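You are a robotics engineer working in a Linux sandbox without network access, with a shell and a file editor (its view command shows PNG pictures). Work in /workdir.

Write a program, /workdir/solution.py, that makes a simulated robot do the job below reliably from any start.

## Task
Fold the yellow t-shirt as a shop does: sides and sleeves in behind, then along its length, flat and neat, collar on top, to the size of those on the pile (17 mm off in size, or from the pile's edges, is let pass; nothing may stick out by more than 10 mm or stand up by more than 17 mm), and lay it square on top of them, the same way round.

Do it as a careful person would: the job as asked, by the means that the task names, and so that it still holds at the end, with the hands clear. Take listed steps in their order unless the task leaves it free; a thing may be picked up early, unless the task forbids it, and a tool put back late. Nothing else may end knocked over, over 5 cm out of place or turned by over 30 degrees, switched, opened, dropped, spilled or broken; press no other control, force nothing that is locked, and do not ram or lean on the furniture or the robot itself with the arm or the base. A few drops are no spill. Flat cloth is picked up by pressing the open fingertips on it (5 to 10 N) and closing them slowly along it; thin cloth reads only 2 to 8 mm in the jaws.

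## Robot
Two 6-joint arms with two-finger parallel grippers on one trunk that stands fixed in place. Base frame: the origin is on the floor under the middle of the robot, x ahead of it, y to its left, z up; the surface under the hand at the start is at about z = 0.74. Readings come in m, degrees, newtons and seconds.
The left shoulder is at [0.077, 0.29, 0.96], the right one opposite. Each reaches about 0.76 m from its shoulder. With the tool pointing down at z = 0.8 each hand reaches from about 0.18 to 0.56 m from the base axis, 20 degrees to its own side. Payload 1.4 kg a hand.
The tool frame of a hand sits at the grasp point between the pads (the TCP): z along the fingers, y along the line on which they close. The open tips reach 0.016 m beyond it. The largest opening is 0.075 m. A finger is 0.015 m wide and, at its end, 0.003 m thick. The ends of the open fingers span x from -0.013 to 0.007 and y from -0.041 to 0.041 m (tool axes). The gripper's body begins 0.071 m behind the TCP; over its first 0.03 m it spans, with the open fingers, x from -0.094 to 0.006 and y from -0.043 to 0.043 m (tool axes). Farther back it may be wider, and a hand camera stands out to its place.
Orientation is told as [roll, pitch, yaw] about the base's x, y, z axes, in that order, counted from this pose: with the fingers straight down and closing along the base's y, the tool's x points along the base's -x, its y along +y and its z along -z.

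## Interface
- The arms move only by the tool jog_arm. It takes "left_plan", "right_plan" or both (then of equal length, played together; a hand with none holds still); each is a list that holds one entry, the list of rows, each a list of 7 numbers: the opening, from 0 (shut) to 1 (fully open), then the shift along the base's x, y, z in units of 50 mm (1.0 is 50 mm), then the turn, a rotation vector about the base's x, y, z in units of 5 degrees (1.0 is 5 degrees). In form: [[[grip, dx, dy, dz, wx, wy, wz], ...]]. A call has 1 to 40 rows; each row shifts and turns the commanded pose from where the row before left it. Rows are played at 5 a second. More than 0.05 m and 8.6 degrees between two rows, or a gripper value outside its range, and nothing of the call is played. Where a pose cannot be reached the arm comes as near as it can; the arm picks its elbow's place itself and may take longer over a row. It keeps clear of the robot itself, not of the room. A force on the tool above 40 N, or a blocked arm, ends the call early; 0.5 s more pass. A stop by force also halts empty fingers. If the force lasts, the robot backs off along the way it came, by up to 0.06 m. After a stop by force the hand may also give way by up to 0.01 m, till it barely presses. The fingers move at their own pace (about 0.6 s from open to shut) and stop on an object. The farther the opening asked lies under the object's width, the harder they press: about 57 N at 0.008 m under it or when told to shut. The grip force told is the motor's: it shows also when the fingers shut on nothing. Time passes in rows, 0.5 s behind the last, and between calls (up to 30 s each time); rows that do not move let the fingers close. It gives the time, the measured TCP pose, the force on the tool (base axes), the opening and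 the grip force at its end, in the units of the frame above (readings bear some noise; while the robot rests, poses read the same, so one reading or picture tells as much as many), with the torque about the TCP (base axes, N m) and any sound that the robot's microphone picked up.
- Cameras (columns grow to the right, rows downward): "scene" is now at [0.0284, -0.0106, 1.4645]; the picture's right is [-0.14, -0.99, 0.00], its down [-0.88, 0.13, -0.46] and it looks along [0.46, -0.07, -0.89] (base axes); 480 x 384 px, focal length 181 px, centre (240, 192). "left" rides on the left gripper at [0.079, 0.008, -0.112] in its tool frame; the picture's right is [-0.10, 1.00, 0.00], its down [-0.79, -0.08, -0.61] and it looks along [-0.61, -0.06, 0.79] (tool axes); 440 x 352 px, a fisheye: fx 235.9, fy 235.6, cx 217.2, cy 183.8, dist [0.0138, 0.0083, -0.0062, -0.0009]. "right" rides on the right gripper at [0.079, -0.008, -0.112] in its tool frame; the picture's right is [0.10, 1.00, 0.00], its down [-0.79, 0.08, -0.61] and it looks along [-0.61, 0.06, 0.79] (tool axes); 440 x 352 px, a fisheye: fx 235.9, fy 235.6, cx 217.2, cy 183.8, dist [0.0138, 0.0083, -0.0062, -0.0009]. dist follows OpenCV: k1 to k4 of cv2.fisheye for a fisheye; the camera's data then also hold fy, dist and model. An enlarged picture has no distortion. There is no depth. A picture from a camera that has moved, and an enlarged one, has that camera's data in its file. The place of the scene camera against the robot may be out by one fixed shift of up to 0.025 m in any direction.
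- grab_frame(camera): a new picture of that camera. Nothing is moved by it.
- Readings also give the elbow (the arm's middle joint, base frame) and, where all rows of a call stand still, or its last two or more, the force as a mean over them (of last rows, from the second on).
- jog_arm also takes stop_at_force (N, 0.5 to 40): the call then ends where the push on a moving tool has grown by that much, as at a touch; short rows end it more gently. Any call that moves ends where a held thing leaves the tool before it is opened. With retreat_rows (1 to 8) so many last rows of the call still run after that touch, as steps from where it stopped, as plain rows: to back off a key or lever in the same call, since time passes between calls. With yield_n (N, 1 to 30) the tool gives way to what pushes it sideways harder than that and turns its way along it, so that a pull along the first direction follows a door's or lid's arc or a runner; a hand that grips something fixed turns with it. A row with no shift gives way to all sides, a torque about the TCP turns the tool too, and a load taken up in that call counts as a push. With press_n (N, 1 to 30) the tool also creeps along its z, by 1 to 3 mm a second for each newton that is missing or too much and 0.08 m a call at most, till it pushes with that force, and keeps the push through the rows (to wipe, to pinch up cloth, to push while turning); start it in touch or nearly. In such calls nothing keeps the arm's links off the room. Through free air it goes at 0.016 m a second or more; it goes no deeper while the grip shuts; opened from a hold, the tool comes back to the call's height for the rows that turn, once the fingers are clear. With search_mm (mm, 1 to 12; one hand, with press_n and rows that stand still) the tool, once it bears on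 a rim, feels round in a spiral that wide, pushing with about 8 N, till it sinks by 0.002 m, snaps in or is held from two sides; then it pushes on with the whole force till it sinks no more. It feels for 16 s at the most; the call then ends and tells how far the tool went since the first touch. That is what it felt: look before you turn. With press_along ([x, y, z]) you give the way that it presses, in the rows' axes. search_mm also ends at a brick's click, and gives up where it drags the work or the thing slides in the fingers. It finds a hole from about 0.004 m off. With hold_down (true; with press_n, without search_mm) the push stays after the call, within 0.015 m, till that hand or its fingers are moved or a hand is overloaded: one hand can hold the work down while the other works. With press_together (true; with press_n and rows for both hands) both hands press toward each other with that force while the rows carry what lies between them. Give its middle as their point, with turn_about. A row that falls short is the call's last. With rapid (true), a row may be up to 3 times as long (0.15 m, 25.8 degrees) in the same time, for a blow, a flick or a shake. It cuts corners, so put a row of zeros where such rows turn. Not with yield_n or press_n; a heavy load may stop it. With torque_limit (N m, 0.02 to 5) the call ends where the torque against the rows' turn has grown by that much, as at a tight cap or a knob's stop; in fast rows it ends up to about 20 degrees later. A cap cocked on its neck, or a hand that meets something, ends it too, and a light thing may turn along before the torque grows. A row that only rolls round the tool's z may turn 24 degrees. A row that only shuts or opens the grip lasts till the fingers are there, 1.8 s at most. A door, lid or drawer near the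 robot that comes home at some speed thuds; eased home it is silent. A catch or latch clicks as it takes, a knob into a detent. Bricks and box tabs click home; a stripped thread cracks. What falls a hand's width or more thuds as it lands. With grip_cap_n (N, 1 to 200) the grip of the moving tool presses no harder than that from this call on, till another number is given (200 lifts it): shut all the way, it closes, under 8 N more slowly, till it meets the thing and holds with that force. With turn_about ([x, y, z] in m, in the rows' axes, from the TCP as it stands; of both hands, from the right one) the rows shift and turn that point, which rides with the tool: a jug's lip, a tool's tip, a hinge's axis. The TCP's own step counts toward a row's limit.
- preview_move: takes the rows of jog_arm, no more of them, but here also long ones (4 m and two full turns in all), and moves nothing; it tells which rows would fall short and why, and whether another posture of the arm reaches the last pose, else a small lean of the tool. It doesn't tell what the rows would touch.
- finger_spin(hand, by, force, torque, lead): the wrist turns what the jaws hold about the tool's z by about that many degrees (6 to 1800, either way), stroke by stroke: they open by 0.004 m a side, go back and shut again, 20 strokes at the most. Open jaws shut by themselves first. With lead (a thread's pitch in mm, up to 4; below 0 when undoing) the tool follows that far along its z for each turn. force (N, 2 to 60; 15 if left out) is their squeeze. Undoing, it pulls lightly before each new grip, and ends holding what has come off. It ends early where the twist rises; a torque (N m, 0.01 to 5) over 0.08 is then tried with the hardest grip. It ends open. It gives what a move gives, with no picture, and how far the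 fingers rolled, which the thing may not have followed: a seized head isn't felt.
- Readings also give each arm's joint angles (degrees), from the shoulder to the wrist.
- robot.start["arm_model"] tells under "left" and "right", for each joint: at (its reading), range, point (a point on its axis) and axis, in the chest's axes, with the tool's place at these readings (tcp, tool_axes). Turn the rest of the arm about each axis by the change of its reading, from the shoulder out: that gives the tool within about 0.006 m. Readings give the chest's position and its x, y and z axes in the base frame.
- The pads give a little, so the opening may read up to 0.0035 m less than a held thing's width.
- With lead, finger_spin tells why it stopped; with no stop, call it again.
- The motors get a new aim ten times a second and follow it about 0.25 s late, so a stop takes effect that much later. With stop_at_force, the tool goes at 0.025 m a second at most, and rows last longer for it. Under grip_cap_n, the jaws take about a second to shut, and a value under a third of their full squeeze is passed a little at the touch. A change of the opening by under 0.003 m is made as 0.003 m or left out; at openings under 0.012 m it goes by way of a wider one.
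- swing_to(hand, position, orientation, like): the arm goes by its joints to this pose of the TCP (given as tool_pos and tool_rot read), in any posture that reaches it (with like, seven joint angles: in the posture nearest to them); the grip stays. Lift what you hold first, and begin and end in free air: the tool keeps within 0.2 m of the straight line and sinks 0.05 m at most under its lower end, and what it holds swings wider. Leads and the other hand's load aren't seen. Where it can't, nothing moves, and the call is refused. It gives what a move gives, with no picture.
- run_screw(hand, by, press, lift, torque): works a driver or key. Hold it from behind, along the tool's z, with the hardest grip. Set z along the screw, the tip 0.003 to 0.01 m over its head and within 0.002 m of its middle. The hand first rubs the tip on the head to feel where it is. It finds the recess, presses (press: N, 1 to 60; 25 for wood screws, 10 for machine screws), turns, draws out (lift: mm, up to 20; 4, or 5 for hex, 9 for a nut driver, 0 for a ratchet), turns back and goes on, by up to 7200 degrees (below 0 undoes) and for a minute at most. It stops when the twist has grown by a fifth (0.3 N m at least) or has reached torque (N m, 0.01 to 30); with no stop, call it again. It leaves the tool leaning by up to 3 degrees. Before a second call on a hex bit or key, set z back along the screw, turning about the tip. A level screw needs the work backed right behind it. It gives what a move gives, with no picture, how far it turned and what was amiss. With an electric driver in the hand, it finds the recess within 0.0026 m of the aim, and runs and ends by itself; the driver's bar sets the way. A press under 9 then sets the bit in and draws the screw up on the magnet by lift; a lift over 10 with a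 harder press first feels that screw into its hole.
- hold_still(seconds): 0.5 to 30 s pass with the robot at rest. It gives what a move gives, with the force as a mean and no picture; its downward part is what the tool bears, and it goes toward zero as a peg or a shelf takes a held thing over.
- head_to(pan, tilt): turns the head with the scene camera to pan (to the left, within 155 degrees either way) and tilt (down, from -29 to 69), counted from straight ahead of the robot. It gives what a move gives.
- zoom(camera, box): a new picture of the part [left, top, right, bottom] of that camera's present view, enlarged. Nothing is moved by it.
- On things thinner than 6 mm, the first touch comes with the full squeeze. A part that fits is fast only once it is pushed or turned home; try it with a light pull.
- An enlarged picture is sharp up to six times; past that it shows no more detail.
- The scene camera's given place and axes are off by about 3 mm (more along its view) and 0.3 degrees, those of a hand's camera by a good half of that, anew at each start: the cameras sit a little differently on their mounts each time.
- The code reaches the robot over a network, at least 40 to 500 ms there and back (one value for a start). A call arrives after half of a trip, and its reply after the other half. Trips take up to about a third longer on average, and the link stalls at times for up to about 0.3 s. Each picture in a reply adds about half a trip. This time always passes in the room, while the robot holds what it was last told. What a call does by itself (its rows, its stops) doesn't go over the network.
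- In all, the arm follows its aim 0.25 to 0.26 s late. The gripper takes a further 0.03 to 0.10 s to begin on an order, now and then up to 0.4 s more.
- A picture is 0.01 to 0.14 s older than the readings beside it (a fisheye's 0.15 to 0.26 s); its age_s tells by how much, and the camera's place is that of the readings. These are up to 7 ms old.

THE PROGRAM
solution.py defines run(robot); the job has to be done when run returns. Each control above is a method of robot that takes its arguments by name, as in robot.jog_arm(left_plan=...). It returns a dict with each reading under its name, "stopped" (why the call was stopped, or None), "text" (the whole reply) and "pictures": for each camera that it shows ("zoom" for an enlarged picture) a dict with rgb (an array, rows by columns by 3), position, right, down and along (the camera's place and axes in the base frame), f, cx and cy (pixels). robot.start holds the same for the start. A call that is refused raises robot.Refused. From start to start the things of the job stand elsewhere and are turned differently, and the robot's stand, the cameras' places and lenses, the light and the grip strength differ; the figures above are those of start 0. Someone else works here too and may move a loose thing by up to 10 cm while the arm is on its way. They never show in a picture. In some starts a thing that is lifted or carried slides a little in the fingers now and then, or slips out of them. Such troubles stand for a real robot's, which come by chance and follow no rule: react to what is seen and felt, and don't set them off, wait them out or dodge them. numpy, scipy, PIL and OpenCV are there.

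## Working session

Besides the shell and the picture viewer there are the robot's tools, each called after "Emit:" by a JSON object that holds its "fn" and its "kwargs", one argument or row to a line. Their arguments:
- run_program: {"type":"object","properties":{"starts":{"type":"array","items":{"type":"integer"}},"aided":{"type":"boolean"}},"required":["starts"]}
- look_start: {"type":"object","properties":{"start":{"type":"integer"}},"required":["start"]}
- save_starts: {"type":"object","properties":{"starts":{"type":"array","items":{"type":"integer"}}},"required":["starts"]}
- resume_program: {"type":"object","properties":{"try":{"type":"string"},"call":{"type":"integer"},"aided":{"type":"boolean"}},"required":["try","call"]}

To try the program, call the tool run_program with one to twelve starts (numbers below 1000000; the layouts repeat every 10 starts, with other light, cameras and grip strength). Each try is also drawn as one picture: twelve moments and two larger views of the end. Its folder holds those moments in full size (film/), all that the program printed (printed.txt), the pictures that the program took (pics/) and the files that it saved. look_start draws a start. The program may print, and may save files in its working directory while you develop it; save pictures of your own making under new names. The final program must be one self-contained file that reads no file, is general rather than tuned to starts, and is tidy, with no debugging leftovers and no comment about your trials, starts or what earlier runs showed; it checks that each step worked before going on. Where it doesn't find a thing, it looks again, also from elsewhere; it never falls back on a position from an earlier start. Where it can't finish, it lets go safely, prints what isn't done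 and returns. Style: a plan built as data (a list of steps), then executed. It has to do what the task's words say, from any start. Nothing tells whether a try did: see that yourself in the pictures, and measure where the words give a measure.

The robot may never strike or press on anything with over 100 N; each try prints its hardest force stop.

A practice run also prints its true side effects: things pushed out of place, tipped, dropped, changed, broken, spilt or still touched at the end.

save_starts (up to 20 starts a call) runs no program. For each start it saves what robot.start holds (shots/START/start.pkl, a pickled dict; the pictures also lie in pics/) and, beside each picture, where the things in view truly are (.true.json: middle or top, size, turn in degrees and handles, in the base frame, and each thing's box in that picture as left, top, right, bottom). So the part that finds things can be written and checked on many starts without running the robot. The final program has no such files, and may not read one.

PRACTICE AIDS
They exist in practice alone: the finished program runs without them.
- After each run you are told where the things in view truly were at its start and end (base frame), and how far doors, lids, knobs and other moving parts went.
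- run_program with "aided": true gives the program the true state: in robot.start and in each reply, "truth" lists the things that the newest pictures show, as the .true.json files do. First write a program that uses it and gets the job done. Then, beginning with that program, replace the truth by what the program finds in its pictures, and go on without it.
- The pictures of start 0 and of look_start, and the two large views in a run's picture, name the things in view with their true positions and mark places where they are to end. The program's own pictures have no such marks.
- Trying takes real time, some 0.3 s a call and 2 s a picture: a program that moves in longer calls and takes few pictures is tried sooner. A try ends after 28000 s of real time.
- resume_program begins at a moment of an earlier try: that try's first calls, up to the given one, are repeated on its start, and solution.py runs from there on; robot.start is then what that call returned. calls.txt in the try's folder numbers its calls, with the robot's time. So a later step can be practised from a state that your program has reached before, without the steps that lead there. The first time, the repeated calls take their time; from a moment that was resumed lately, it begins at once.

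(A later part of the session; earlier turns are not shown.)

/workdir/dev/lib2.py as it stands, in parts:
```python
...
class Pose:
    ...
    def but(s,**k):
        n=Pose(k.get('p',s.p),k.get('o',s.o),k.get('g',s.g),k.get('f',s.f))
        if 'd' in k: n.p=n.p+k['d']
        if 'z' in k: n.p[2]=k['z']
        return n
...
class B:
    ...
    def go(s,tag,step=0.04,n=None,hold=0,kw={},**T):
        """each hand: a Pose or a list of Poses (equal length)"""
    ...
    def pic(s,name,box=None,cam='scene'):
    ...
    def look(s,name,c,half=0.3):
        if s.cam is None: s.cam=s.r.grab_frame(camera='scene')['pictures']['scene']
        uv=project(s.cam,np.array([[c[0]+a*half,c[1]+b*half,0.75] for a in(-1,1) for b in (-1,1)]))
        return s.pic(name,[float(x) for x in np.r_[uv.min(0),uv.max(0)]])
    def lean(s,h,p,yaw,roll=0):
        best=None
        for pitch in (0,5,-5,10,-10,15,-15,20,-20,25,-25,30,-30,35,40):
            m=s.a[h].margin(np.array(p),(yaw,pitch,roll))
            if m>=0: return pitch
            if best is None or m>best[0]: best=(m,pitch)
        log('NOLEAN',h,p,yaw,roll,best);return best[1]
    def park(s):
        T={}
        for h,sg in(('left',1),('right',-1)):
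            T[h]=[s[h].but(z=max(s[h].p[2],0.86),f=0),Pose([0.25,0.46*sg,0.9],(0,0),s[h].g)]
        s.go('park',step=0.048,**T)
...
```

```bash
cd /workdir; cat solution.py; cat dev/vis0.py; cat dev/an2.py; cat dev/mont.py; cat dev/om.py
```

```text
import sys; sys.path.insert(0,'/workdir/dev')
from lib2 import *
def run(robot):
    V=variant()//10%10
    b=B(robot)
    robot.head_to(pan=0,tilt=58)
    F=shirt_frame([t for t in robot.start['truth'] if 'yellow' in t['name']][0])
    slide(b,F,[Frame([.45,.12],-40),Frame([.47,.05],-94)],{'left':(.09,.1),'right':(.3,-.11)},{'left':30,'right':55},step=.04)
    b.look('turned',[.45,.08],.3)
    F=shirt_frame(b.shirt)
    sl,sang,roll,hgt=[((.332,.205),20,0,.7),((.332,.205),0,35,.7),((.365,.16),0,0,.7),((.31,.2),25,20,1.0)][V]
    G={'left':(.025,-.135),'right':(sl[0],-sl[1])}
    pinch(b,{'left':(F(*G['left']),F.th-90,F.th),'right':(F(*G['right']),F.th-90-sang,F.th+180-sang)})
    b.pic('pl',cam='left');b.pic('pr',cam='right')
    N=12;T={}
    for h in H:
        u,v=G[h];d=-v-.098;W=[]
        for a in np.arange(1,N+1)/N:
            an=a*np.pi;o=b[h].o+[(2*sang*a*(V==3) if h=='right' else 0),0,roll*a*(1 if h=='left' else -1)]
            W.append(Pose(F(u,-.098-d*np.cos(an),.745+.008*a+hgt*d*np.sin(an)),o))
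        T[h]=W
    b.play('fold1',{h:T[h][:6] for h in H})
    b.look('mid',[.45,.08],.3)
    b.play('fold2',{h:T[h][6:] for h in H})
    b.pic('el',cam='left');b.pic('er',cam='right')
    b.go('open',n=[2,3],**{h:[b[h].but(g=.3),b[h].but(g=.3,d=[0.02,0,.06])] for h in H})
    b.park()
    b.look('done',[.45,.08],.3)
import numpy as np, cv2
def project(p,P):
    d=np.asarray(P)-p['position']
    x,y,z=d@p['right'],d@p['down'],d@p['along']
    if p.get('model')=='fisheye':
        r=np.hypot(x,y);th=np.arctan2(r,z);k=p['dist']
        td=th*(1+k[0]*th**2+k[1]*th**4+k[2]*th**6+k[3]*th**8)
        return np.stack([p['cx']+p['f']*td*x/(r+1e-12),p['cy']+p['fy']*td*y/(r+1e-12)],-1)
    return np.stack([p['cx']+p['f']*x/z,p['cy']+p['f']*y/z],-1)
def ortho(p,x0,x1,y0,y1,z=0.743,res=0.001,grid=0):
    xs=np.arange(x1,x0,-res);ys=np.arange(y1,y0,-res)
    X,Y=np.meshgrid(xs,ys,indexing='ij')
    uv=(project(p,np.stack([X,Y,X*0+z],-1))-0.5).astype(np.float32)
    im=cv2.remap(p['rgb'],uv[...,0],uv[...,1],cv2.INTER_CUBIC)
    if grid:
        o=im.copy()
        for x in np.arange(np.ceil(x0/grid)*grid,x1,grid):
            r=int(round((x1-x)/res));cv2.line(o,(0,r),(im.shape[1],r),(255,0,255),1);cv2.putText(im,f'{x:.2f}',(2,r-2),0,0.35,(0,0,0),1)
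        for y in np.arange(np.ceil(y0/grid)*grid,y1,grid):
            c=int(round((y1-y)/res));cv2.line(o,(c,0),(c,im.shape[0]),(255,0,255),1);cv2.putText(im,f'{y:.2f}',(c+2,10),0,0.35,(0,0,0),1)
        im=cv2.addWeighted(im,0.75,o,0.25,0)
    return im
import sys;sys.path.insert(0,'/workdir/dev')
from arm0 import *
from vis0 import *
import pickle,glob
from scipy.optimize import least_squares
from scipy.spatial import cKDTree
np.set_printoptions(precision=1,suppress=True,linewidth=200)
def yellow(rgb):
    f=cv2.GaussianBlur(rgb.astype(np.float32),(0,0),0.7)
    R,G,B=f[...,0],f[...,1],f[...,2]
    return (B<0.52*G)&(R>G)&(G>0.55*R)&(R>45)
def rays(p,uv):
    x=(uv[:,0]+.5-p['cx'])/p['f'];y=(uv[:,1]+.5-p['cy'])/p.get('fy',p['f'])
    if p.get('model')=='fisheye':
        td=np.hypot(x,y);th=td.copy();k=p['dist']
        for i in range(6): th=td/(1+k[0]*th**2+k[1]*th**4+k[2]*th**6+k[3]*th**8)
        d=np.c_[x/td*np.sin(th),y/td*np.sin(th),np.cos(th)]
    else: d=np.c_[x,y,np.ones_like(x)]
    d/=np.linalg.norm(d,axis=1)[:,None]
    return d@np.array([p['right'],p['down'],p['along']])
def outline(p):
    m=yellow(p['rgb']).astype(np.uint8)
    m=cv2.morphologyEx(m,cv2.MORPH_CLOSE,np.ones((3,3)))
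    return [c[:,0].astype(float) for c in cv2.findContours(m,0,1)[0] if cv2.contourArea(c)>150]
for d in sorted(glob.glob('runs/006*')):
    p,tr,r=pickle.load(open(d+'/01_flat.pkl','rb'))
    t=[t for t in tr if 'yellow' in t['name']][0]
    c=max(outline(p),key=len);D=rays(p,c)
    P=p['position']+D*((0.743-p['position'][2])/D[:,2])[:,None]
    C=np.array(t['own_corners'])[:,:2];o=(C[0]+C[1])/2;u=np.array(t['neck'][:2])-o;u/=np.linalg.norm(u);v=np.array([-u[1],u[0]])
    half=np.array([(0,0),(0,.1665),(.265,.1665),(.252,.203),(.346,.2555),(.411,.14),(.443,.062),(.452,.053),(.439,.035),(.434,0)])
    poly=np.vstack([half,(half*[1,-1])[::-1][1:]])
    pts=np.vstack([np.linspace(a,b,int(np.linalg.norm(b-a)/0.0004)+2) for a,b in zip(poly[:-1],poly[1:])])
    W=o+pts[:,:1]*u+pts[:,1:]*v;tree=cKDTree(W)
    def fs(x):
        pos=p['position']+x
        return tree.query((pos+D*((0.743-pos[2])/D[:,2])[:,None])[:,:2])[0]
    s=least_squares(fs,np.zeros(3),loss='soft_l1',f_scale=0.002,x_scale=0.01)
    print(d,'scene shift',s.x*1000,'res',np.mean(s.fun)*1000)
    for f in sorted(glob.glob(d+'/*_left.pkl'))+sorted(glob.glob(d+'/*_right.pkl')):
        p,tr,r=pickle.load(open(f,'rb'));h=f[:-4].split('_')[-1]
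        cs=outline(p)
        if not cs: continue
        c=np.vstack(cs)
        dark=cv2.dilate((p['rgb'].max(2)<38).astype(np.uint8),np.ones((9,9)))
        ok=(dark[c[:,1].astype(int),c[:,0].astype(int)]==0)&(c[:,0]>3)&(c[:,0]<436)&(c[:,1]>3)&(c[:,1]<250)
        D=rays(p,c[ok]);D=D[D[:,2]<-0.25]
        Rq=Rot.from_euler('xyz',r[h+'_tool_rot'],degrees=True);tip=np.array(r[h+'_tool_pos'])-Rq.apply([0,0,.016])
        def fh(x):
            R=Rot.from_rotvec(x[3:]);pos=tip+x[:3]+R.apply(p['position']-tip);E=R.apply(D)
            t=(0.743-pos[2])/E[:,2]
            return np.r_[tree.query((pos+E*t[:,None])[:,:2])[0]/np.abs(t)*-E[:,2]*236,x[:3]*100,x[3:]*10]
        x=np.zeros(6)
        for fsx in(8,2,1): x=least_squares(fh,x,loss='cauchy',f_scale=fsx,x_scale=[.01]*3+[.05]*3).x
        print('  ',f[-12:-4],len(D),'dtip',x[:3]*1000,'rot(tool)',np.degrees(Rq.inv().apply(x[3:])),'res %.2f'%np.median(fh(x)[:-6]),r[h+'_joint angles'])
import sys,glob,cv2,numpy as np,os
args=sys.argv[1:]
cols=3;sc=1.0
fs=[]
for a in args:
    if a.startswith('c='): cols=int(a[2:])
    elif a.startswith('s='): sc=float(a[2:])
    else: fs+=sorted(glob.glob(a))
ims=[]
for f in fs:
    im=cv2.imread(f)
    im=cv2.resize(im,None,fx=sc,fy=sc,interpolation=cv2.INTER_AREA if sc<1 else cv2.INTER_CUBIC)
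    t=f.split('/');lab=(t[-2].split('start')[-1]+' ' if len(t)>1 else '')+t[-1][:-4]
    cv2.putText(im,lab,(4,14),0,0.5,(0,0,0),3);cv2.putText(im,lab,(4,14),0,0.5,(255,255,255),1)
    ims.append(im)
h=max(i.shape[0] for i in ims);w=max(i.shape[1] for i in ims)
rows=-(-len(ims)//cols)
M=np.zeros((rows*h,cols*w,3),np.uint8)
for k,im in enumerate(ims):
    M[k//cols*h:k//cols*h+im.shape[0],k%cols*w:k%cols*w+im.shape[1]]=im
cv2.imwrite('/workdir/dev/m.png',M)
print(len(ims),M.shape)
# ortho montage, centred on the yellow blob: om.py glob... c= r=res w= h=
import sys,glob,cv2,numpy as np,pickle
sys.path.insert(0,'/workdir/dev')
from vis0 import *
o=dict(c=2,r=0.0007,w=0.56,h=0.42,z=0.748,g=0.05);fs=[]
for a in sys.argv[1:]:
    if a[1]=='=': o[a[0]]=float(a[2:])
    else: fs+=sorted(glob.glob(a))
ims=[]
for f in fs:
    p=pickle.load(open(f,'rb'))[0]
    im=ortho(p,0.1,0.85,-0.65,0.55,z=o['z'],res=0.004).astype(float)
    m=((im[...,2]<0.5*im[...,1])&(im[...,0]>im[...,1])&(im[...,0]>50)).astype(np.uint8)
    c=max(cv2.findContours(m,0,1)[0],key=cv2.contourArea);x,y,w,h=cv2.boundingRect(c)
    cx=0.85-(y+h/2)*.004;cy=0.55-(x+w/2)*.004
    im=ortho(p,cx-o['h']/2,cx+o['h']/2,cy-o['w']/2,cy+o['w']/2,z=o['z'],res=o['r'],grid=o['g'])[...,::-1].copy()
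    t=f.split('/');lab=t[-2].split('start')[-1]+' '+t[-1][:-4]
    cv2.putText(im,lab,(30,28),0,0.6,(0,0,0),3);cv2.putText(im,lab,(30,28),0,0.6,(255,255,255),1)
    ims.append(im)
cols=int(o['c']);h=max(i.shape[0] for i in ims);w=max(i.shape[1] for i in ims)
M=np.zeros((-(-len(ims)//cols)*h,cols*w,3),np.uint8)
for k,im in enumerate(ims): M[k//cols*h:k//cols*h+im.shape[0],k%cols*w:k%cols*w+im.shape[1]]=im
cv2.imwrite('/workdir/dev/m.png',M);print(M.shape)
```

View /workdir/start0/pics/000_scene.png

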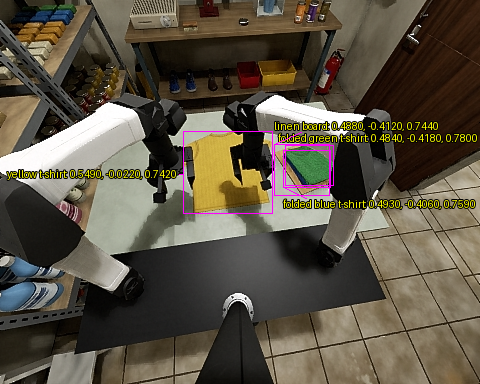

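```bash
cd /workdir; ls runs; ls runs/008_start*/; python dev/om.py 'runs/008_*/*done.pkl' c=2 r=0.0009; cat shots/0/pics/*scene*.true.json | head -150
```

```text
002_start1
003_start0
004_start0
005_start16
005_start26
005_start36
005_start6
006_start0
006_start1
006_start12
006_start15
006_start4
006_start6
006_start7
006_start8
007_start1
007_start11
007_start14
007_start21
007_start24
007_start34
007_start37
007_start4
007_start43
007_start44
007_start54
007_start56
008_start14
008_start24
008_start34
008_start4
runs/008_start14/:
01_turned.pkl
01_turned.png
02_pl.pkl
02_pl.png
03_pr.pkl
03_pr.png
04_mid.pkl
04_mid.png
05_el.pkl
05_el.png
06_er.pkl
06_er.png
07_done.pkl
07_done.png
calls.txt
film
film.png
log.txt
pics
printed.txt
solution.py

runs/008_start24/:
01_turned.pkl
01_turned.png
02_pl.pkl
02_pl.png
03_pr.pkl
03_pr.png
04_mid.pkl
04_mid.png
05_el.pkl
05_el.png
06_er.pkl
06_er.png
07_done.pkl
07_done.png
calls.txt
film
film.png
log.txt
pics
printed.txt
solution.py

runs/008_start34/:
01_turned.pkl
01_turned.png
02_pl.pkl
02_pl.png
03_pr.pkl
03_pr.png
04_mid.pkl
04_mid.png
05_el.pkl
05_el.png
06_er.pkl
06_er.png
07_done.pkl
07_done.png
calls.txt
film
film.png
log.txt
pics
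printed.txt
solution.py

runs/008_start4/:
01_turned.pkl
01_turned.png
02_pl.pkl
02_pl.png
03_pr.pkl
03_pr.png
04_mid.pkl
04_mid.png
05_el.pkl
05_el.png
06_er.pkl
06_er.png
07_done.pkl
07_done.png
calls.txt
film
film.png
log.txt
pics
printed.txt
solution.py
(934, 1246, 3)
{"time_s": 0.0, "things": [{"name": "yellow t-shirt", "centre": [0.549, -0.022, 0.742], "corners": [[0.316, 0.142, 0.742], [0.32, -0.191, 0.742], [0.667, -0.273, 0.743], [0.661, 0.232, 0.743]], "top_z": 0.748, "own_corners": [[0.32, -0.191, 0.742], [0.316, 0.142, 0.742], [0.661, 0.232, 0.743], [0.667, -0.273, 0.743]], "lies_open": 1.0, "neck": [0.752, -0.019, 0.742], "box": [183, 131, 272, 213]}, {"name": "folded green t-shirt", "centre": [0.484, -0.418, 0.78], "size": [0.189, 0.229, 0.021], "yaw": -74.0, "tilt": 0, "foot_top_z": [0.77, 0.791], "box": [285, 145, 333, 185]}, {"name": "folded blue t-shirt", "centre": [0.493, -0.406, 0.759], "size": [0.189, 0.229, 0.021], "yaw": -76.0, "tilt": 0, "foot_top_z": [0.747, 0.771], "box": [283, 150, 330, 187]}, {"name": "linen board", "centre": [0.488, -0.412, 0.744], "size": [0.22, 0.26, 0.009], "yaw": -75.0, "tilt": 0, "foot_top_z": [0.74, 0.749], "box": [274, 144, 329, 195]}]}
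```

View /workdir/dev/m.png

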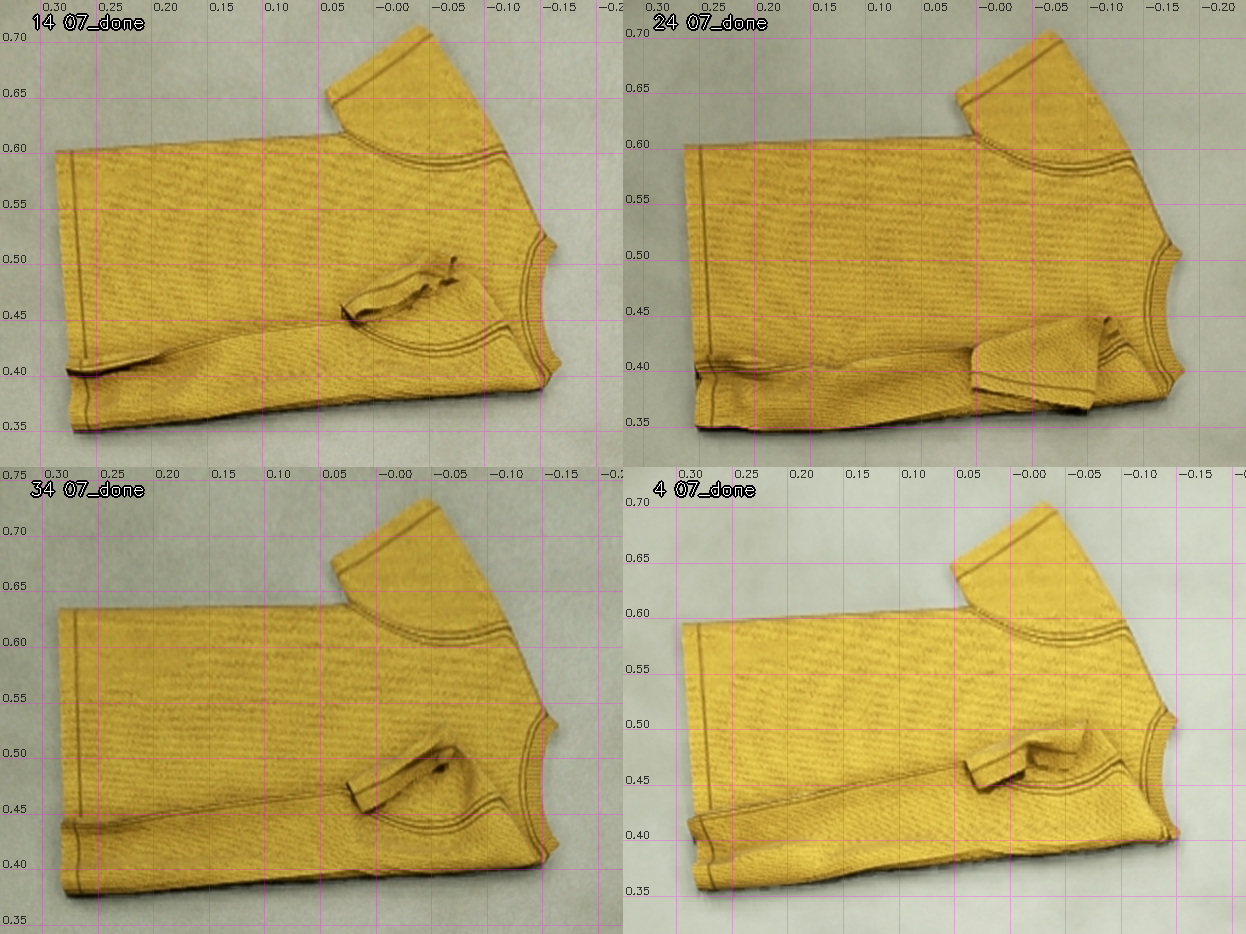

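```bash
cd /workdir; python - <<'E'
import json,glob,numpy as np
for s in range(10):
    T=json.load(open(glob.glob(f'shots/{s}/pics/*scene*.true.json')[0]))['things']
    d={t['name'].split()[0 if 'folded' not in t['name'] else 1]:t for t in T}
    y=d['yellow'];c=np.array(y['own_corners']);o=(c[0]+c[1])/2;u=np.array(y['neck'])-o
    out=f"{s} shirt {np.round(o+u/np.linalg.norm(u)*.225,3)[:2]} th {np.degrees(np.arctan2(u[1],u[0])):.0f} L {np.linalg.norm(u):.3f} W {np.linalg.norm(c[0]-c[1]):.3f}"
    for k in('green','blue','linen'):
        if k in d: out+=f" | {k} {d[k]['centre'][:2]} {d[k]['yaw']+90:.0f}"
    b=d.get('linen')
    if b:
        a=np.radians(b['yaw']+90);out+=f" ymax {b['centre'][1]+.13*abs(np.sin(a))+.11*np.cos(a):.3f}"
    print(out,[t['name'] for t in T if t['name'].split()[0] not in('yellow','folded','linen')])
E
ls pics runs/003_start0 runs/004_start0 runs/003_start0/pics | head -80
```

```text
0 shirt [ 0.543 -0.022] th 1 L 0.434 W 0.333 | green [0.484, -0.418] 16 | blue [0.493, -0.406] 14 | linen [0.488, -0.412] 15 ymax -0.272 []
1 shirt [0.518 0.048] th -17 L 0.434 W 0.333 | green [0.436, -0.368] 13 | blue [0.447, -0.356] 11 | linen [0.44, -0.363] 12 ymax -0.228 []
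2 shirt [0.519 0.063] th -20 L 0.434 W 0.333 | green [0.503, -0.437] 20 | blue [0.511, -0.427] 17 | linen [0.506, -0.431] 19 ymax -0.285 []
3 shirt [0.49  0.123] th 3 L 0.435 W 0.333 | green [0.451, -0.359] -12 | blue [0.46, -0.36] -15 | linen [0.457, -0.355] -14 ymax -0.217 []
4 shirt [0.49  0.009] th 8 L 0.434 W 0.333 | green [0.469, -0.4] -8 | blue [0.479, -0.404] -10 []
5 shirt [0.459 0.053] th -24 L 0.434 W 0.332 | green [0.433, -0.383] 1 | blue [0.443, -0.379] -1 | linen [0.438, -0.378] 0 ymax -0.268 []
6 shirt [0.466 0.04 ] th 8 L 0.435 W 0.333 | green [0.513, -0.392] -3 | blue [0.523, -0.392] -6 | linen [0.519, -0.388] -4 ymax -0.269 []
7 shirt [0.475 0.055] th -4 L 0.434 W 0.333 | green [0.473, -0.44] -30 | blue [0.482, -0.436] -32 | linen [0.48, -0.438] -31 ymax -0.277 []
8 shirt [0.507 0.043] th -19 L 0.434 W 0.333 | green [0.412, -0.434] 1 | blue [0.422, -0.43] -2 | linen [0.417, -0.429] -1 ymax -0.317 []
9 shirt [0.542 0.049] th 23 L 0.435 W 0.333 | green [0.514, -0.449] 27 | blue [0.52, -0.444] 25 | linen [0.516, -0.442] 26 ymax -0.286 []
pics:

runs/003_start0:
calls.txt
film
film.png
look.pkl
pics
printed.txt
solution.py

runs/003_start0/pics:
000_left.json
000_left.png
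000_right.json
000_right.png
000_scene.json
000_scene.png
003_scene.json
003_scene.png
004_zoom.json
004_zoom.png
005_zoom.json
005_zoom.png
006_zoom.json
006_zoom.png

runs/004_start0:
01_touch.pkl
01_touch.png
02_press.pkl
02_press.png
03_closed.pkl
03_closed.png
04_closed.pkl
04_closed.png
05_lift.pkl
05_lift.png
06_lift.pkl
06_lift.png
07_lift.pkl
07_lift.png
08_lift.pkl
08_lift.png
calls.txt
film
film.png
pics
printed.txt
solution.py
```

```bash
cd /workdir; python dev/mont.py 'runs/003_start0/pics/00[3456]_*.png' c=2 s=1.4; cat shots/4/pics/*scene*.true.json; echo; cat shots/14/pics/*scene*.true.json
```

```text
4 (1076, 1344, 3)
{"time_s": 0.0, "things": [{"name": "yellow t-shirt", "centre": [0.497, 0.01, 0.742], "corners": [[0.245, 0.144, 0.742], [0.29, -0.186, 0.742], [0.645, -0.225, 0.743], [0.577, 0.275, 0.743]], "top_z": 0.748, "own_corners": [[0.29, -0.186, 0.742], [0.245, 0.144, 0.742], [0.577, 0.275, 0.743], [0.645, -0.225, 0.743]], "lies_open": 1.0, "neck": [0.698, 0.037, 0.742], "box": [183, 121, 307, 231]}, {"name": "folded green t-shirt", "centre": [0.469, -0.4, 0.78], "size": [0.189, 0.229, 0.021], "yaw": -98.0, "tilt": 0, "foot_top_z": [0.77, 0.791], "box": [347, 152, 403, 215]}, {"name": "folded blue t-shirt", "centre": [0.479, -0.404, 0.759], "size": [0.189, 0.229, 0.021], "yaw": -100.0, "tilt": 0, "foot_top_z": [0.747, 0.771], "box": [341, 154, 393, 216]}]}
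{"time_s": 0.0, "things": [{"name": "yellow t-shirt", "centre": [0.497, 0.01, 0.742], "corners": [[0.245, 0.144, 0.742], [0.29, -0.186, 0.742], [0.645, -0.225, 0.743], [0.577, 0.275, 0.743]], "top_z": 0.748, "own_corners": [[0.29, -0.186, 0.742], [0.245, 0.144, 0.742], [0.577, 0.275, 0.743], [0.645, -0.225, 0.743]], "lies_open": 1.0, "neck": [0.698, 0.037, 0.742], "box": [200, 129, 332, 243]}, {"name": "folded green t-shirt", "centre": [0.469, -0.4, 0.78], "size": [0.189, 0.229, 0.021], "yaw": -98.0, "tilt": 0, "foot_top_z": [0.77, 0.791], "box": [364, 168, 426, 238]}, {"name": "folded blue t-shirt", "centre": [0.479, -0.404, 0.759], "size": [0.189, 0.229, 0.021], "yaw": -100.0, "tilt": 0, "foot_top_z": [0.747, 0.771], "box": [358, 204, 413, 238]}, {"name": "linen board", "centre": [0.475, -0.396, 0.744], "size": [0.22, 0.26, 0.009], "yaw": -99.0, "tilt": 0, "foot_top_z": [0.74, 0.749], "box": [347, 167, 423, 250]}]}
```

View /workdir/dev/m.png

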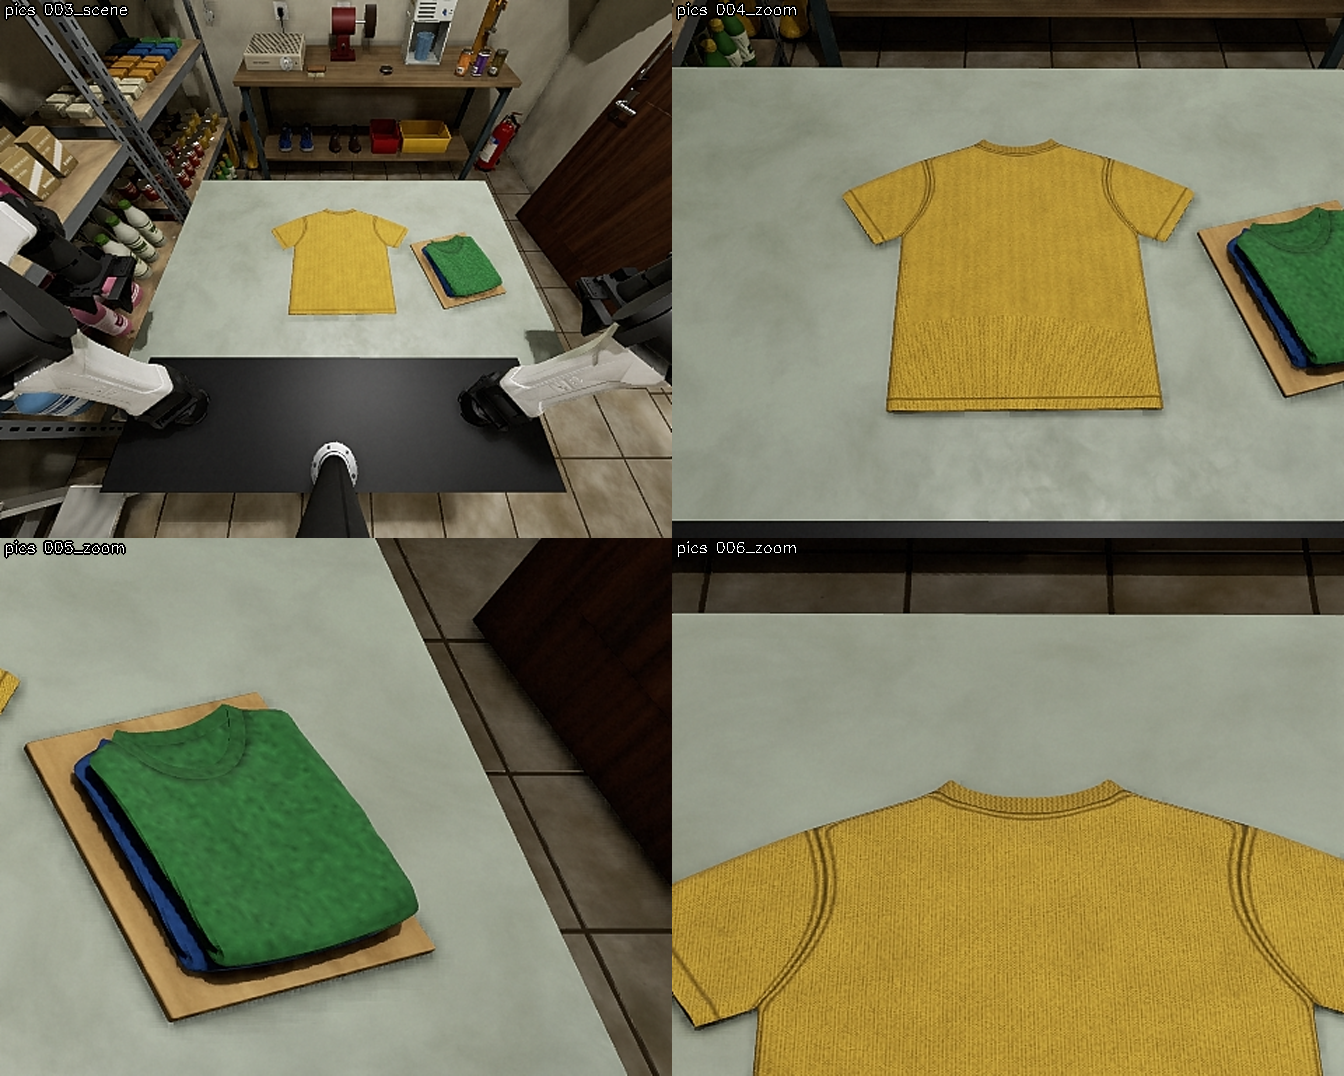

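```bash
cd /workdir; cat > solution.py <<'E'
import sys; sys.path.insert(0,'/workdir/dev')
from lib2 import *
def run(robot):
    b=B(robot)
    robot.head_to(pan=0,tilt=58)
    b.park()
    r=robot.grab_frame(camera='scene')
    t=[t for t in r['truth'] if 'linen' in t['name']][0]
    c=np.array(t['centre'][:2]);h=t['yaw']+90
    b.look('before',c,.2)
    n=np.array([-np.sin(np.radians(h)),np.cos(np.radians(h))])
    p=np.r_[c-n*.135,.743]
    o=(h-90,b.lean('right',p,h-90))
    A=Pose(p,o,1)
    b.go('above',right=[b['right'].but(z=.9),A.but(z=.9),A.but(z=.77)])
    b.pic('hover',cam='right')
    b.go('down',n=3,right=A)
    b.pic('down',cam='right')
    b.go('push',step=.01,right=A.but(d=np.r_[n*.085,0]),kw=dict(stop_at_force=14))
    b.pic('pushed',cam='right')
    e=b['right'].but(d=np.r_[-n*.015,0])
    b.go('up',right=[e,e.but(z=.9)])
    b.park()
    b.look('after',c,.2)
E
```

```text
(no output)
```

Emit:
{"fn": "run_program", "kwargs": {
  "starts": [3,8],
  "aided": true
}}

```text
start 3: the program ran to its end; ended at 22 s after 14 calls; force stops 0; side effects: shirt board was pushed out of place; picture: runs/009_start3/film.png
truly, at the start (base frame, m): yellow t-shirt middle [0.497, 0.124, 0.742], its own corners (two of the hem, then the upper outer ends) [[0.274, -0.055, 0.742], [0.257, 0.278, 0.742], [0.599, 0.381, 0.743], [0.625, -0.123, 0.743]], the middle of its top edge [0.7, 0.134, 0.742], 100% lying open; folded green t-shirt middle [0.451, -0.359, 0.78], turned -102.0 degrees; folded blue t-shirt middle [0.46, -0.36, 0.759], turned -105.0 degrees; linen board middle [0.457, -0.355, 0.744], turned -104.0 degrees
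truly, at the end (base frame, m): yellow t-shirt middle [0.497, 0.124, 0.742], its own corners (two of the hem, then the upper outer ends) [[0.274, -0.055, 0.742], [0.257, 0.278, 0.742], [0.599, 0.381, 0.743], [0.625, -0.123, 0.743]], the middle of its top edge [0.7, 0.134, 0.742], 100% lying open; folded green t-shirt middle [0.469, -0.301, 0.78], turned -105.0 degrees; folded blue t-shirt middle [0.479, -0.301, 0.759], turned -108.0 degrees; linen board middle [0.475, -0.298, 0.744], turned -106.0 degrees

start 8: the program ran to its end; ended at 22 s after 14 calls; force stops 0; side effects: shirt board was pushed out of place; picture: runs/009_start8/film.png
truly, at the start (base frame, m): yellow t-shirt middle [0.513, 0.041, 0.742], its own corners (two of the hem, then the upper outer ends) [[0.239, -0.039, 0.742], [0.35, 0.275, 0.742], [0.705, 0.24, 0.743], [0.537, -0.235, 0.743]], the middle of its top edge [0.704, -0.027, 0.742], 100% lying open; folded green t-shirt middle [0.412, -0.434, 0.78], turned -89.0 degrees; folded blue t-shirt middle [0.422, -0.43, 0.759], turned -92.0 degrees; linen board middle [0.417, -0.429, 0.744], turned -91.0 degrees
truly, at the end (base frame, m): yellow t-shirt middle [0.513, 0.041, 0.742], its own corners (two of the hem, then the upper outer ends) [[0.239, -0.039, 0.742], [0.35, 0.275, 0.742], [0.705, 0.24, 0.743], [0.537, -0.235, 0.743]], the middle of its top edge [0.704, -0.027, 0.742], 100% lying open; folded green t-shirt middle [0.421, -0.372, 0.78], turned -92.0 degrees; folded blue t-shirt middle [0.431, -0.372, 0.759], turned -95.0 degrees; linen board middle [0.426, -0.367, 0.744], turned -94.0 degrees
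```

```bash
cd /workdir; python dev/mont.py 'runs/009_start*/0*.png' c=5 s=0.7; cut -c1-200 runs/009_start3/log.txt
```

```text
10 (538, 1680, 3)
park    t=4.1 w=5 l p=[0.25 0.46 0.9 ] o=[0. 0. 0.] ln=0 err=[-3.4 -0.3 -1.6] F=[-0.7, -2.4, -0.3] op=0.0749 gf=0.1
park    t=4.1 w=5 r p=[ 0.25 -0.46  0.9 ] o=[0. 0. 0.] ln=0 err=[-0.8 -0.9 -3.7] F=[-5.2, 4.4, -0.5] op=0.0749 gf=0.0
   truth before {'centre': [0.497, 0.124, 0.742], 'top_z': 0.748, 'own_corners': [[0.274, -0.055, 0.742], [0.257, 0.278, 0.742], [0.599, 0.381, 0.743], [0.625, -0.123, 0.743]], 'lies_open': 1.0, 'neck
above   t=9.6 w=11 r p=[ 0.424 -0.486  0.77 ] o=[-104.    0.    0.] ln=0 err=[ 0.   0.3 -0.4] F=[-1.5, -0.5, 2.7] op=0.0749 gf=0.1
   truth hover {'centre': [0.497, 0.124, 0.742], 'top_z': 0.748, 'own_corners': [[0.274, -0.055, 0.742], [0.257, 0.278, 0.742], [0.599, 0.381, 0.743], [0.625, -0.123, 0.743]], 'lies_open': 1.0, 'neck'
down    t=11.2 w=15 r p=[ 0.424 -0.486  0.743] o=[-104.    0.    0.] ln=0 err=[-0.4  1.4  0.1] F=[1.9, -2.5, 1.0] op=0.0749 gf=0.0
   truth down {'centre': [0.497, 0.124, 0.742], 'top_z': 0.748, 'own_corners': [[0.274, -0.055, 0.742], [0.257, 0.278, 0.742], [0.599, 0.381, 0.743], [0.625, -0.123, 0.743]], 'lies_open': 1.0, 'neck':
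push    t=15.7 w=23 r p=[ 0.445 -0.404  0.743] o=[-104.    0.    0.] ln=0 err=[-2.  -5.8 -0.5] F=[1.8, -3.2, 0.0] op=0.0749 gf=0.1
   truth pushed {'centre': [0.497, 0.124, 0.742], 'top_z': 0.748, 'own_corners': [[0.274, -0.055, 0.742], [0.257, 0.278, 0.742], [0.599, 0.381, 0.743], [0.625, -0.123, 0.743]], 'lies_open': 1.0, 'neck
up      t=17.8 w=27 r p=[ 0.441 -0.418  0.9  ] o=[-104.    0.    0.] ln=0 err=[-2.7 -1.8 -2.1] F=[-1.1, 0.5, -4.0] op=0.0749 gf=0.0
park    t=21.5 w=31 l p=[0.25 0.46 0.9 ] o=[0. 0. 0.] ln=0 err=[-2.6  0.4 -1.4] F=[-3.5, -2.3, -0.5] op=0.0749 gf=0.0
park    t=21.5 w=31 r p=[ 0.25 -0.46  0.9 ] o=[0. 0. 0.] ln=0 err=[-1.3  1.7  0.4] F=[7.2, -2.5, 1.7] op=0.0749 gf=0.0
   truth after {'centre': [0.497, 0.124, 0.742], 'top_z': 0.748, 'own_corners': [[0.274, -0.055, 0.742], [0.257, 0.278, 0.742], [0.599, 0.381, 0.743], [0.625, -0.123, 0.743]], 'lies_open': 1.0, 'neck'
```

View /workdir/dev/m.png

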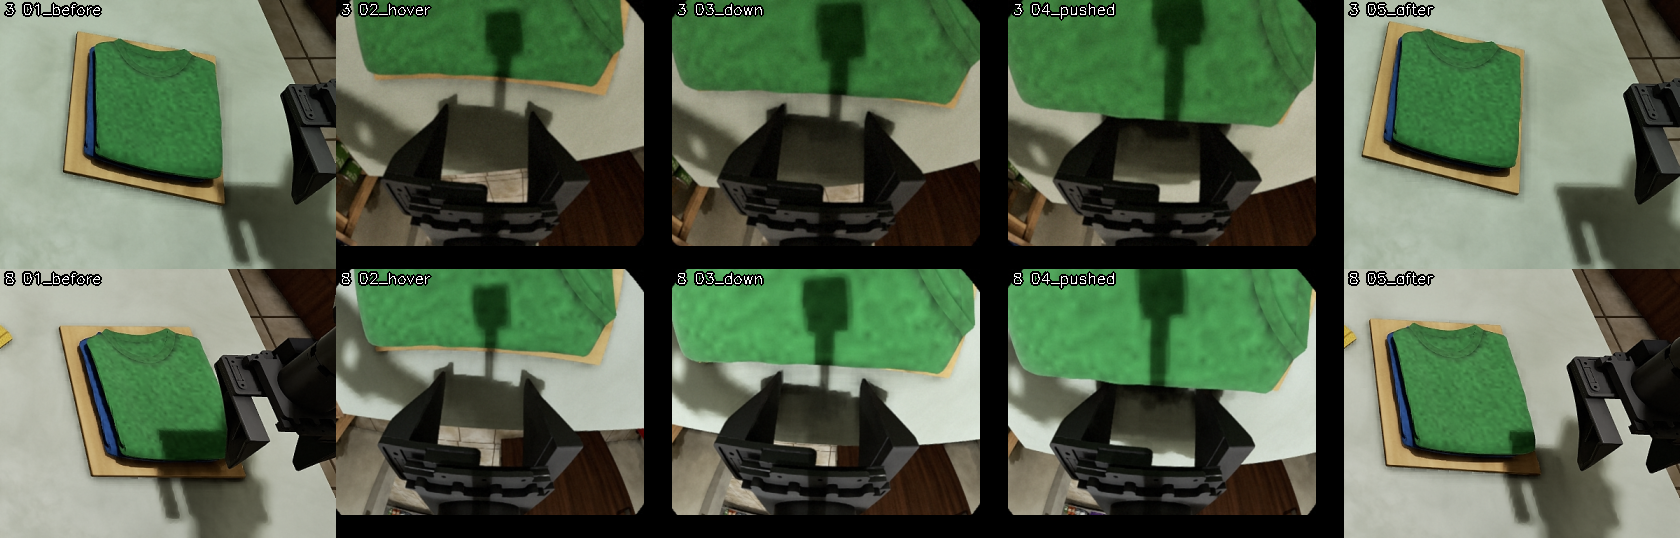

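```bash
cd /workdir; time python dev/an2.py | cut -c1-170 | head -70
```

```text
runs/006_start0 scene shift [-15.4  -5.2  12.4] res 1.188040006584131
   /02_left 227 dtip [-2.1  2.   2.2] rot(tool) [-1.7 -0.2  2.1] res 0.21 [8.5, 23.2, 0.0, 114.3, 41.8, 90.1, 8.4]
   /03_left 368 dtip [0.1 1.3 7.3] rot(tool) [-0.2 -0.3  1.8] res 0.33 [21.8, 48.7, 0.0, 70.7, 59.8, 89.9, -7.7]
   /04_left 338 dtip [-3.8  3.1  5.5] rot(tool) [1.3 0.3 2.5] res 0.25 [45.6, 38.4, 0.0, 89.5, 51.5, 89.7, -44.0]
   /05_left 304 dtip [-3.2  5.5  1.8] rot(tool) [ 1.4 -1.6  2.6] res 0.31 [12.3, 45.5, 0.0, 75.7, 58.0, 90.1, -77.5]
   /06_left 304 dtip [ 3.8 -1.5 -3.3] rot(tool) [-1.  -3.   2.2] res 0.31 [18.1, 45.1, 0.0, 78.0, 32.1, 96.8, 16.6]
   /07_left 321 dtip [-5.7  1.5  3.7] rot(tool) [ 1.8 -0.7  2.1] res 0.26 [20.7, 32.4, 0.0, 98.9, 48.1, 90.1, -38.9]
   /08_left 194 dtip [-1.6 -3.9  9.8] rot(tool) [-0.5 -1.1  2.4] res 0.25 [18.4, 33.7, 0.0, 97.3, 48.3, 90.0, 57.8]
   /09_left 510 dtip [-5.   2.8  3.7] rot(tool) [ 0.3 -1.6  2.4] res 0.23 [39.9, 49.6, 0.0, 68.2, 51.1, 90.3, 0.2]
   10_right 401 dtip [-2.  -5.2  2.7] rot(tool) [-0.6 -0.1  1. ] res 0.25 [17.0, 21.1, 0.0, 104.3, 54.2, 89.6, 16.9]
   11_right 536 dtip [ 0.2 -4.7  1.4] rot(tool) [-1.2  0.3  1. ] res 0.27 [27.3, 53.8, 0.0, 53.5, 73.7, 89.7, -2.1]
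   12_right 334 dtip [ 5.1 -4.   9.3] rot(tool) [-0.9  3.3  0.9] res 0.35 [49.8, 43.5, 0.0, 70.1, 65.8, 89.7, -39.8]
   13_right 493 dtip [ 5.3 -2.5  4. ] rot(tool) [-0.5  0.5  1.8] res 0.53 [18.1, 46.2, 0.0, 63.9, 68.7, 90.3, -71.7]
   14_right 524 dtip [ 1.8 -7.6 -5.2] rot(tool) [-0.2 -1.6  1.4] res 0.37 [23.8, 47.6, 0.0, 63.5, 45.2, 99.4, 21.4]
   15_right 559 dtip [ 2.2 -6.   6. ] rot(tool) [-1.4  0.5  0.8] res 0.30 [27.6, 33.0, 0.0, 86.4, 59.6, 90.5, -31.9]
   16_right 478 dtip [-4.  -2.2  1.7] rot(tool) [-0.1 -1.3  1.2] res 0.27 [24.7, 33.5, 0.0, 85.2, 60.3, 90.2, 64.0]
   17_right 443 dtip [-1.  -2.5 -3. ] rot(tool) [-3.   0.9  0.6] res 0.31 [43.4, 59.1, 0.0, 44.2, 68.2, 90.9, 5.6]
runs/006_start1 scene shift [-16.4  -3.    5.4] res 1.3919312280091103
   /02_left 312 dtip [-0.9 -1.9 10.8] rot(tool) [ 2.7 -0.4 -0.2] res 0.28 [8.3, 23.7, 0.0, 113.1, 42.5, 89.7, 8.1]
   /03_left 499 dtip [ 3.3 -3.9  0.6] rot(tool) [ 2.1 -0.7 -0.4] res 0.27 [21.8, 48.1, 0.0, 71.8, 59.1, 89.7, -7.7]
   /04_left 245 dtip [ 1.  -6.7  4.6] rot(tool) [ 2.2  2.2 -0.9] res 0.25 [45.3, 37.8, 0.0, 90.5, 50.9, 89.7, -44.3]
   /05_left 520 dtip [-1.1 -7.7  1.6] rot(tool) [ 1.5  1.4 -1.3] res 0.48 [12.0, 45.5, 0.0, 76.8, 56.7, 90.1, -77.7]
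   /06_left 413 dtip [ 46.7  23.3 -54.3] rot(tool) [ -6.5 -18.5  -7.1] res 0.75 [18.0, 45.4, 0.0, 78.7, 31.4, 97.0, 16.1]
   /07_left 469 dtip [ 0.5 -3.3  0.4] rot(tool) [ 2.1 -0.2 -0.5] res 0.28 [20.6, 32.6, 0.0, 99.2, 47.8, 90.3, -39.0]
   /08_left 291 dtip [ 2.4  1.8 -1.6] rot(tool) [-0.1 -2.7 -0.6] res 0.25 [18.1, 33.7, 0.0, 97.2, 48.7, 90.2, 57.4]
   /09_left 386 dtip [ 3.4 -5.4  1.1] rot(tool) [ 2.6 -1.2 -0.2] res 0.22 [39.5, 49.3, 0.0, 68.3, 51.6, 90.2, -0.1]
   10_right 316 dtip [ 12.2 -19.3  11.1] rot(tool) [-1.5  5.8  0.6] res 0.42 [16.5, 20.9, 0.0, 104.8, 53.5, 89.6, 16.4]
   11_right 824 dtip [  4.7 -15.1   2.9] rot(tool) [-0.7  4.  -0.9] res 0.49 [27.2, 54.3, 0.0, 53.6, 73.6, 89.5, -2.3]
   12_right 407 dtip [ 12.2 -25.1   2.1] rot(tool) [ 2.3  3.2 -1.3] res 0.30 [49.7, 44.0, 0.0, 70.3, 66.1, 89.6, -39.8]
   13_right 391 dtip [  7.4 -11.2  -4.7] rot(tool) [ 3.4 -0.   0.3] res 0.76 [18.3, 46.2, 0.0, 64.6, 68.4, 90.1, -71.5]
   14_right 437 dtip [ -0.1 -13.5 -11.5] rot(tool) [-2.3  1.2 -0.2] res 0.44 [23.6, 47.8, 0.0, 63.7, 45.0, 99.1, 21.5]
   15_right 509 dtip [  3.  -15.1   6.1] rot(tool) [ 0.3  4.3 -0.7] res 0.46 [27.1, 32.8, 0.0, 86.7, 59.5, 90.4, -32.3]
   16_right 489 dtip [  48.6  -34.8 -138.9] rot(tool) [  5.6 -37.8   3.4] res 0.84 [24.7, 33.6, 0.0, 85.5, 60.2, 90.1, 64.1]
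   17_right 562 dtip [ -2.2 -26.5 -19.6] rot(tool) [-2.2  7.4 -1.1] res 0.27 [43.5, 61.1, 0.0, 41.9, 69.8, 90.8, 5.6]
runs/006_start12 scene shift [-15.9  -8.    7.1] res 1.3393325160802942
   /02_left 318 dtip [-0.4 -3.7  5.6] rot(tool) [-0.  -4.4  0.4] res 0.27 [8.5, 23.9, 0.0, 113.3, 42.1, 89.8, 8.1]
   /03_left 512 dtip [-0.9 -8.8  3.7] rot(tool) [ 1.6 -4.   0.5] res 0.30 [21.7, 48.5, 0.0, 71.1, 59.6, 89.7, -7.8]
   /04_left 301 dtip [ -4.4 -12.    5. ] rot(tool) [ 3.7 -1.4 -0. ] res 0.25 [45.3, 37.8, 0.0, 90.1, 51.5, 89.7, -44.1]
   /05_left 583 dtip [-0.9 -3.9  5.3] rot(tool) [ 4.1 -1.   0.1] res 0.36 [12.0, 45.7, 0.0, 76.4, 57.1, 90.2, -77.6]
   /06_left 459 dtip [-63.5  42.5 -31. ] rot(tool) [-13.4 -19.5 -12.5] res 1.10 [18.0, 45.5, 0.0, 77.5, 32.6, 97.0, 16.1]
   /07_left 505 dtip [-2.4 -4.3  3.1] rot(tool) [ 3.1 -3.8  0.4] res 0.27 [20.6, 32.7, 0.0, 99.0, 47.6, 90.2, -38.8]
   /08_left 400 dtip [ 0.8 -7.   4.4] rot(tool) [-3.3 -3.5  0.2] res 0.27 [18.1, 34.4, 0.0, 96.6, 48.4, 90.1, 57.6]
   /09_left 346 dtip [ -7.4 -12.8   0.4] rot(tool) [ 2.2 -5.4  1. ] res 0.26 [39.6, 49.4, 0.0, 68.7, 51.1, 90.2, 0.2]
   10_right 350 dtip [ 14.2 -12.8   7.5] rot(tool) [1.  1.6 2.5] res 0.41 [16.5, 21.1, 0.0, 104.6, 53.6, 89.5, 16.5]
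   11_right 683 dtip [ 6.1 -4.8  1.4] rot(tool) [ 0.4 -0.3  1. ] res 0.41 [27.4, 53.3, 0.0, 52.4, 74.5, 89.8, -2.0]
   12_right 451 dtip [ 9.2 -6.5  2.6] rot(tool) [ 0.2 -1.2  0.3] res 0.32 [49.5, 43.7, 0.0, 69.8, 66.3, 89.6, -39.9]
   13_right 398 dtip [ 17.   12.  -87.2] rot(tool) [ -8.8 -28.9   3.5] res 3.77 [18.4, 45.9, 0.0, 64.2, 69.0, 90.0, -71.2]
   14_right 556 dtip [ 36.  -38.7 -69. ] rot(tool) [ 10.3 -15.8   9.1] res 1.02 [23.7, 47.3, 0.0, 63.2, 45.6, 99.3, 21.6]
   15_right 450 dtip [ 4.3 -3.6  4.9] rot(tool) [-1.  -0.2  1.1] res 0.41 [27.1, 32.9, 0.0, 86.4, 59.7, 90.5, -32.3]
   16_right 320 dtip [ 3.2 -2.8 -0.5] rot(tool) [ 0.8 -0.8  1.1] res 0.30 [24.7, 33.2, 0.0, 86.2, 59.5, 90.3, 64.3]
   17_right 592 dtip [ 3.  -6.1  2.2] rot(tool) [-0.4 -0.2  0.6] res 0.33 [43.4, 60.6, 0.0, 41.6, 69.5, 90.8, 5.8]
runs/006_start15 scene shift [-1.9 13.3  3.5] res 1.2837682124677803
   /02_left 442 dtip [-0.   1.2  3.2] rot(tool) [-0.8 -4.7  2.8] res 0.27 [8.1, 24.2, 0.0, 113.1, 42.3, 89.7, 7.9]
   /03_left 468 dtip [ 5.7 -3.4  3.8] rot(tool) [-0.  -2.9  2.9] res 0.37 [21.7, 47.8, 0.0, 72.8, 58.5, 89.6, -7.7]
   /04_left 381 dtip [-2.1 -6.1  3.8] rot(tool) [ 2.2 -2.7  2.8] res 0.23 [45.3, 38.6, 0.0, 89.3, 52.0, 89.7, -44.0]
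   /05_left 573 dtip [ 3.2 -4.1  5.6] rot(tool) [ 2.8 -0.6  1.6] res 0.50 [12.2, 46.0, 0.0, 76.0, 57.3, 90.2, -77.5]
   /06_left 421 dtip [ 30.2  23.3 -41.3] rot(tool) [-10.3 -20.4  -1.6] res 1.39 [17.9, 45.9, 0.0, 77.2, 32.6, 97.1, 16.1]
   /07_left 561 dtip [-0.1 -1.3  5.1] rot(tool) [ 1.7 -3.2  2.8] res 0.26 [20.6, 32.8, 0.0, 99.1, 47.5, 90.0, -38.8]
   /08_left 462 dtip [ 0.3 -0.1  3.9] rot(tool) [-3.4 -2.6  2.3] res 0.28 [18.1, 33.8, 0.0, 96.9, 48.8, 89.8, 57.3]
   /09_left 589 dtip [-2.3 -7.9  2.7] rot(tool) [ 1.4 -4.7  4.2] res 0.47 [39.6, 50.0, 0.0, 67.5, 52.0, 90.3, 0.0]
   10_right 306 dtip [ 5.5 -4.9 -2. ] rot(tool) [-1.5 -0.3 -0.9] res 0.23 [16.6, 20.9, 0.0, 105.2, 53.3, 89.4, 16.4]
   11_right 604 dtip [ 5.8 -3.6 -3.5] rot(tool) [-1.8 -0.1 -0.2] res 0.45 [27.3, 52.9, 0.0, 53.1, 73.7, 89.7, -2.0]
   12_right 478 dtip [ 5.4 -4.4  0.3] rot(tool) [-1.1  2.6 -0.9] res 0.32 [49.6, 43.8, 0.0, 69.6, 66.7, 89.7, -40.1]
   13_right 432 dtip [ 4.7  3.8 -0.9] rot(tool) [-0.2  1.8  0.7] res 0.71 [18.1, 46.2, 0.0, 64.3, 68.8, 90.2, -71.8]
   14_right 343 dtip [ 16.7 -20.1 -51.6] rot(tool) [  6.5 -18.5   7.7] res 0.38 [23.7, 47.4, 0.0, 62.9, 45.7, 99.5, 21.7]
   15_right 492 dtip [ 7.8 -2.  -0.4] rot(tool) [-1.4  1.8  0.2] res 0.46 [27.1, 32.9, 0.0, 86.5, 59.5, 90.3, -32.5]
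   16_right 315 dtip [ 8.2 -6.6 -3.8] rot(tool) [-1.  -1.7 -0. ] res 0.31 [24.8, 33.4, 0.0, 85.9, 59.5, 90.0, 64.4]
   17_right 540 dtip [ 8.6 -3.6 -0.4] rot(tool) [-2.5  0.2 -1.1] res 0.30 [43.6, 59.8, 0.0, 42.7, 68.4, 90.9, 5.5]
runs/006_start4 scene shift [  1.4 -12.7  15.8] res 1.4230254356048322
   /02_left 348 dtip [ 4.7 15.5 15.9] rot(tool) [-0.9  0.4  1.6] res 0.29 [8.2, 24.2, 0.0, 112.8, 42.5, 89.6, 8.3]
real	1m30.745s
user	1m30.138s
sys	0m0.676s
```

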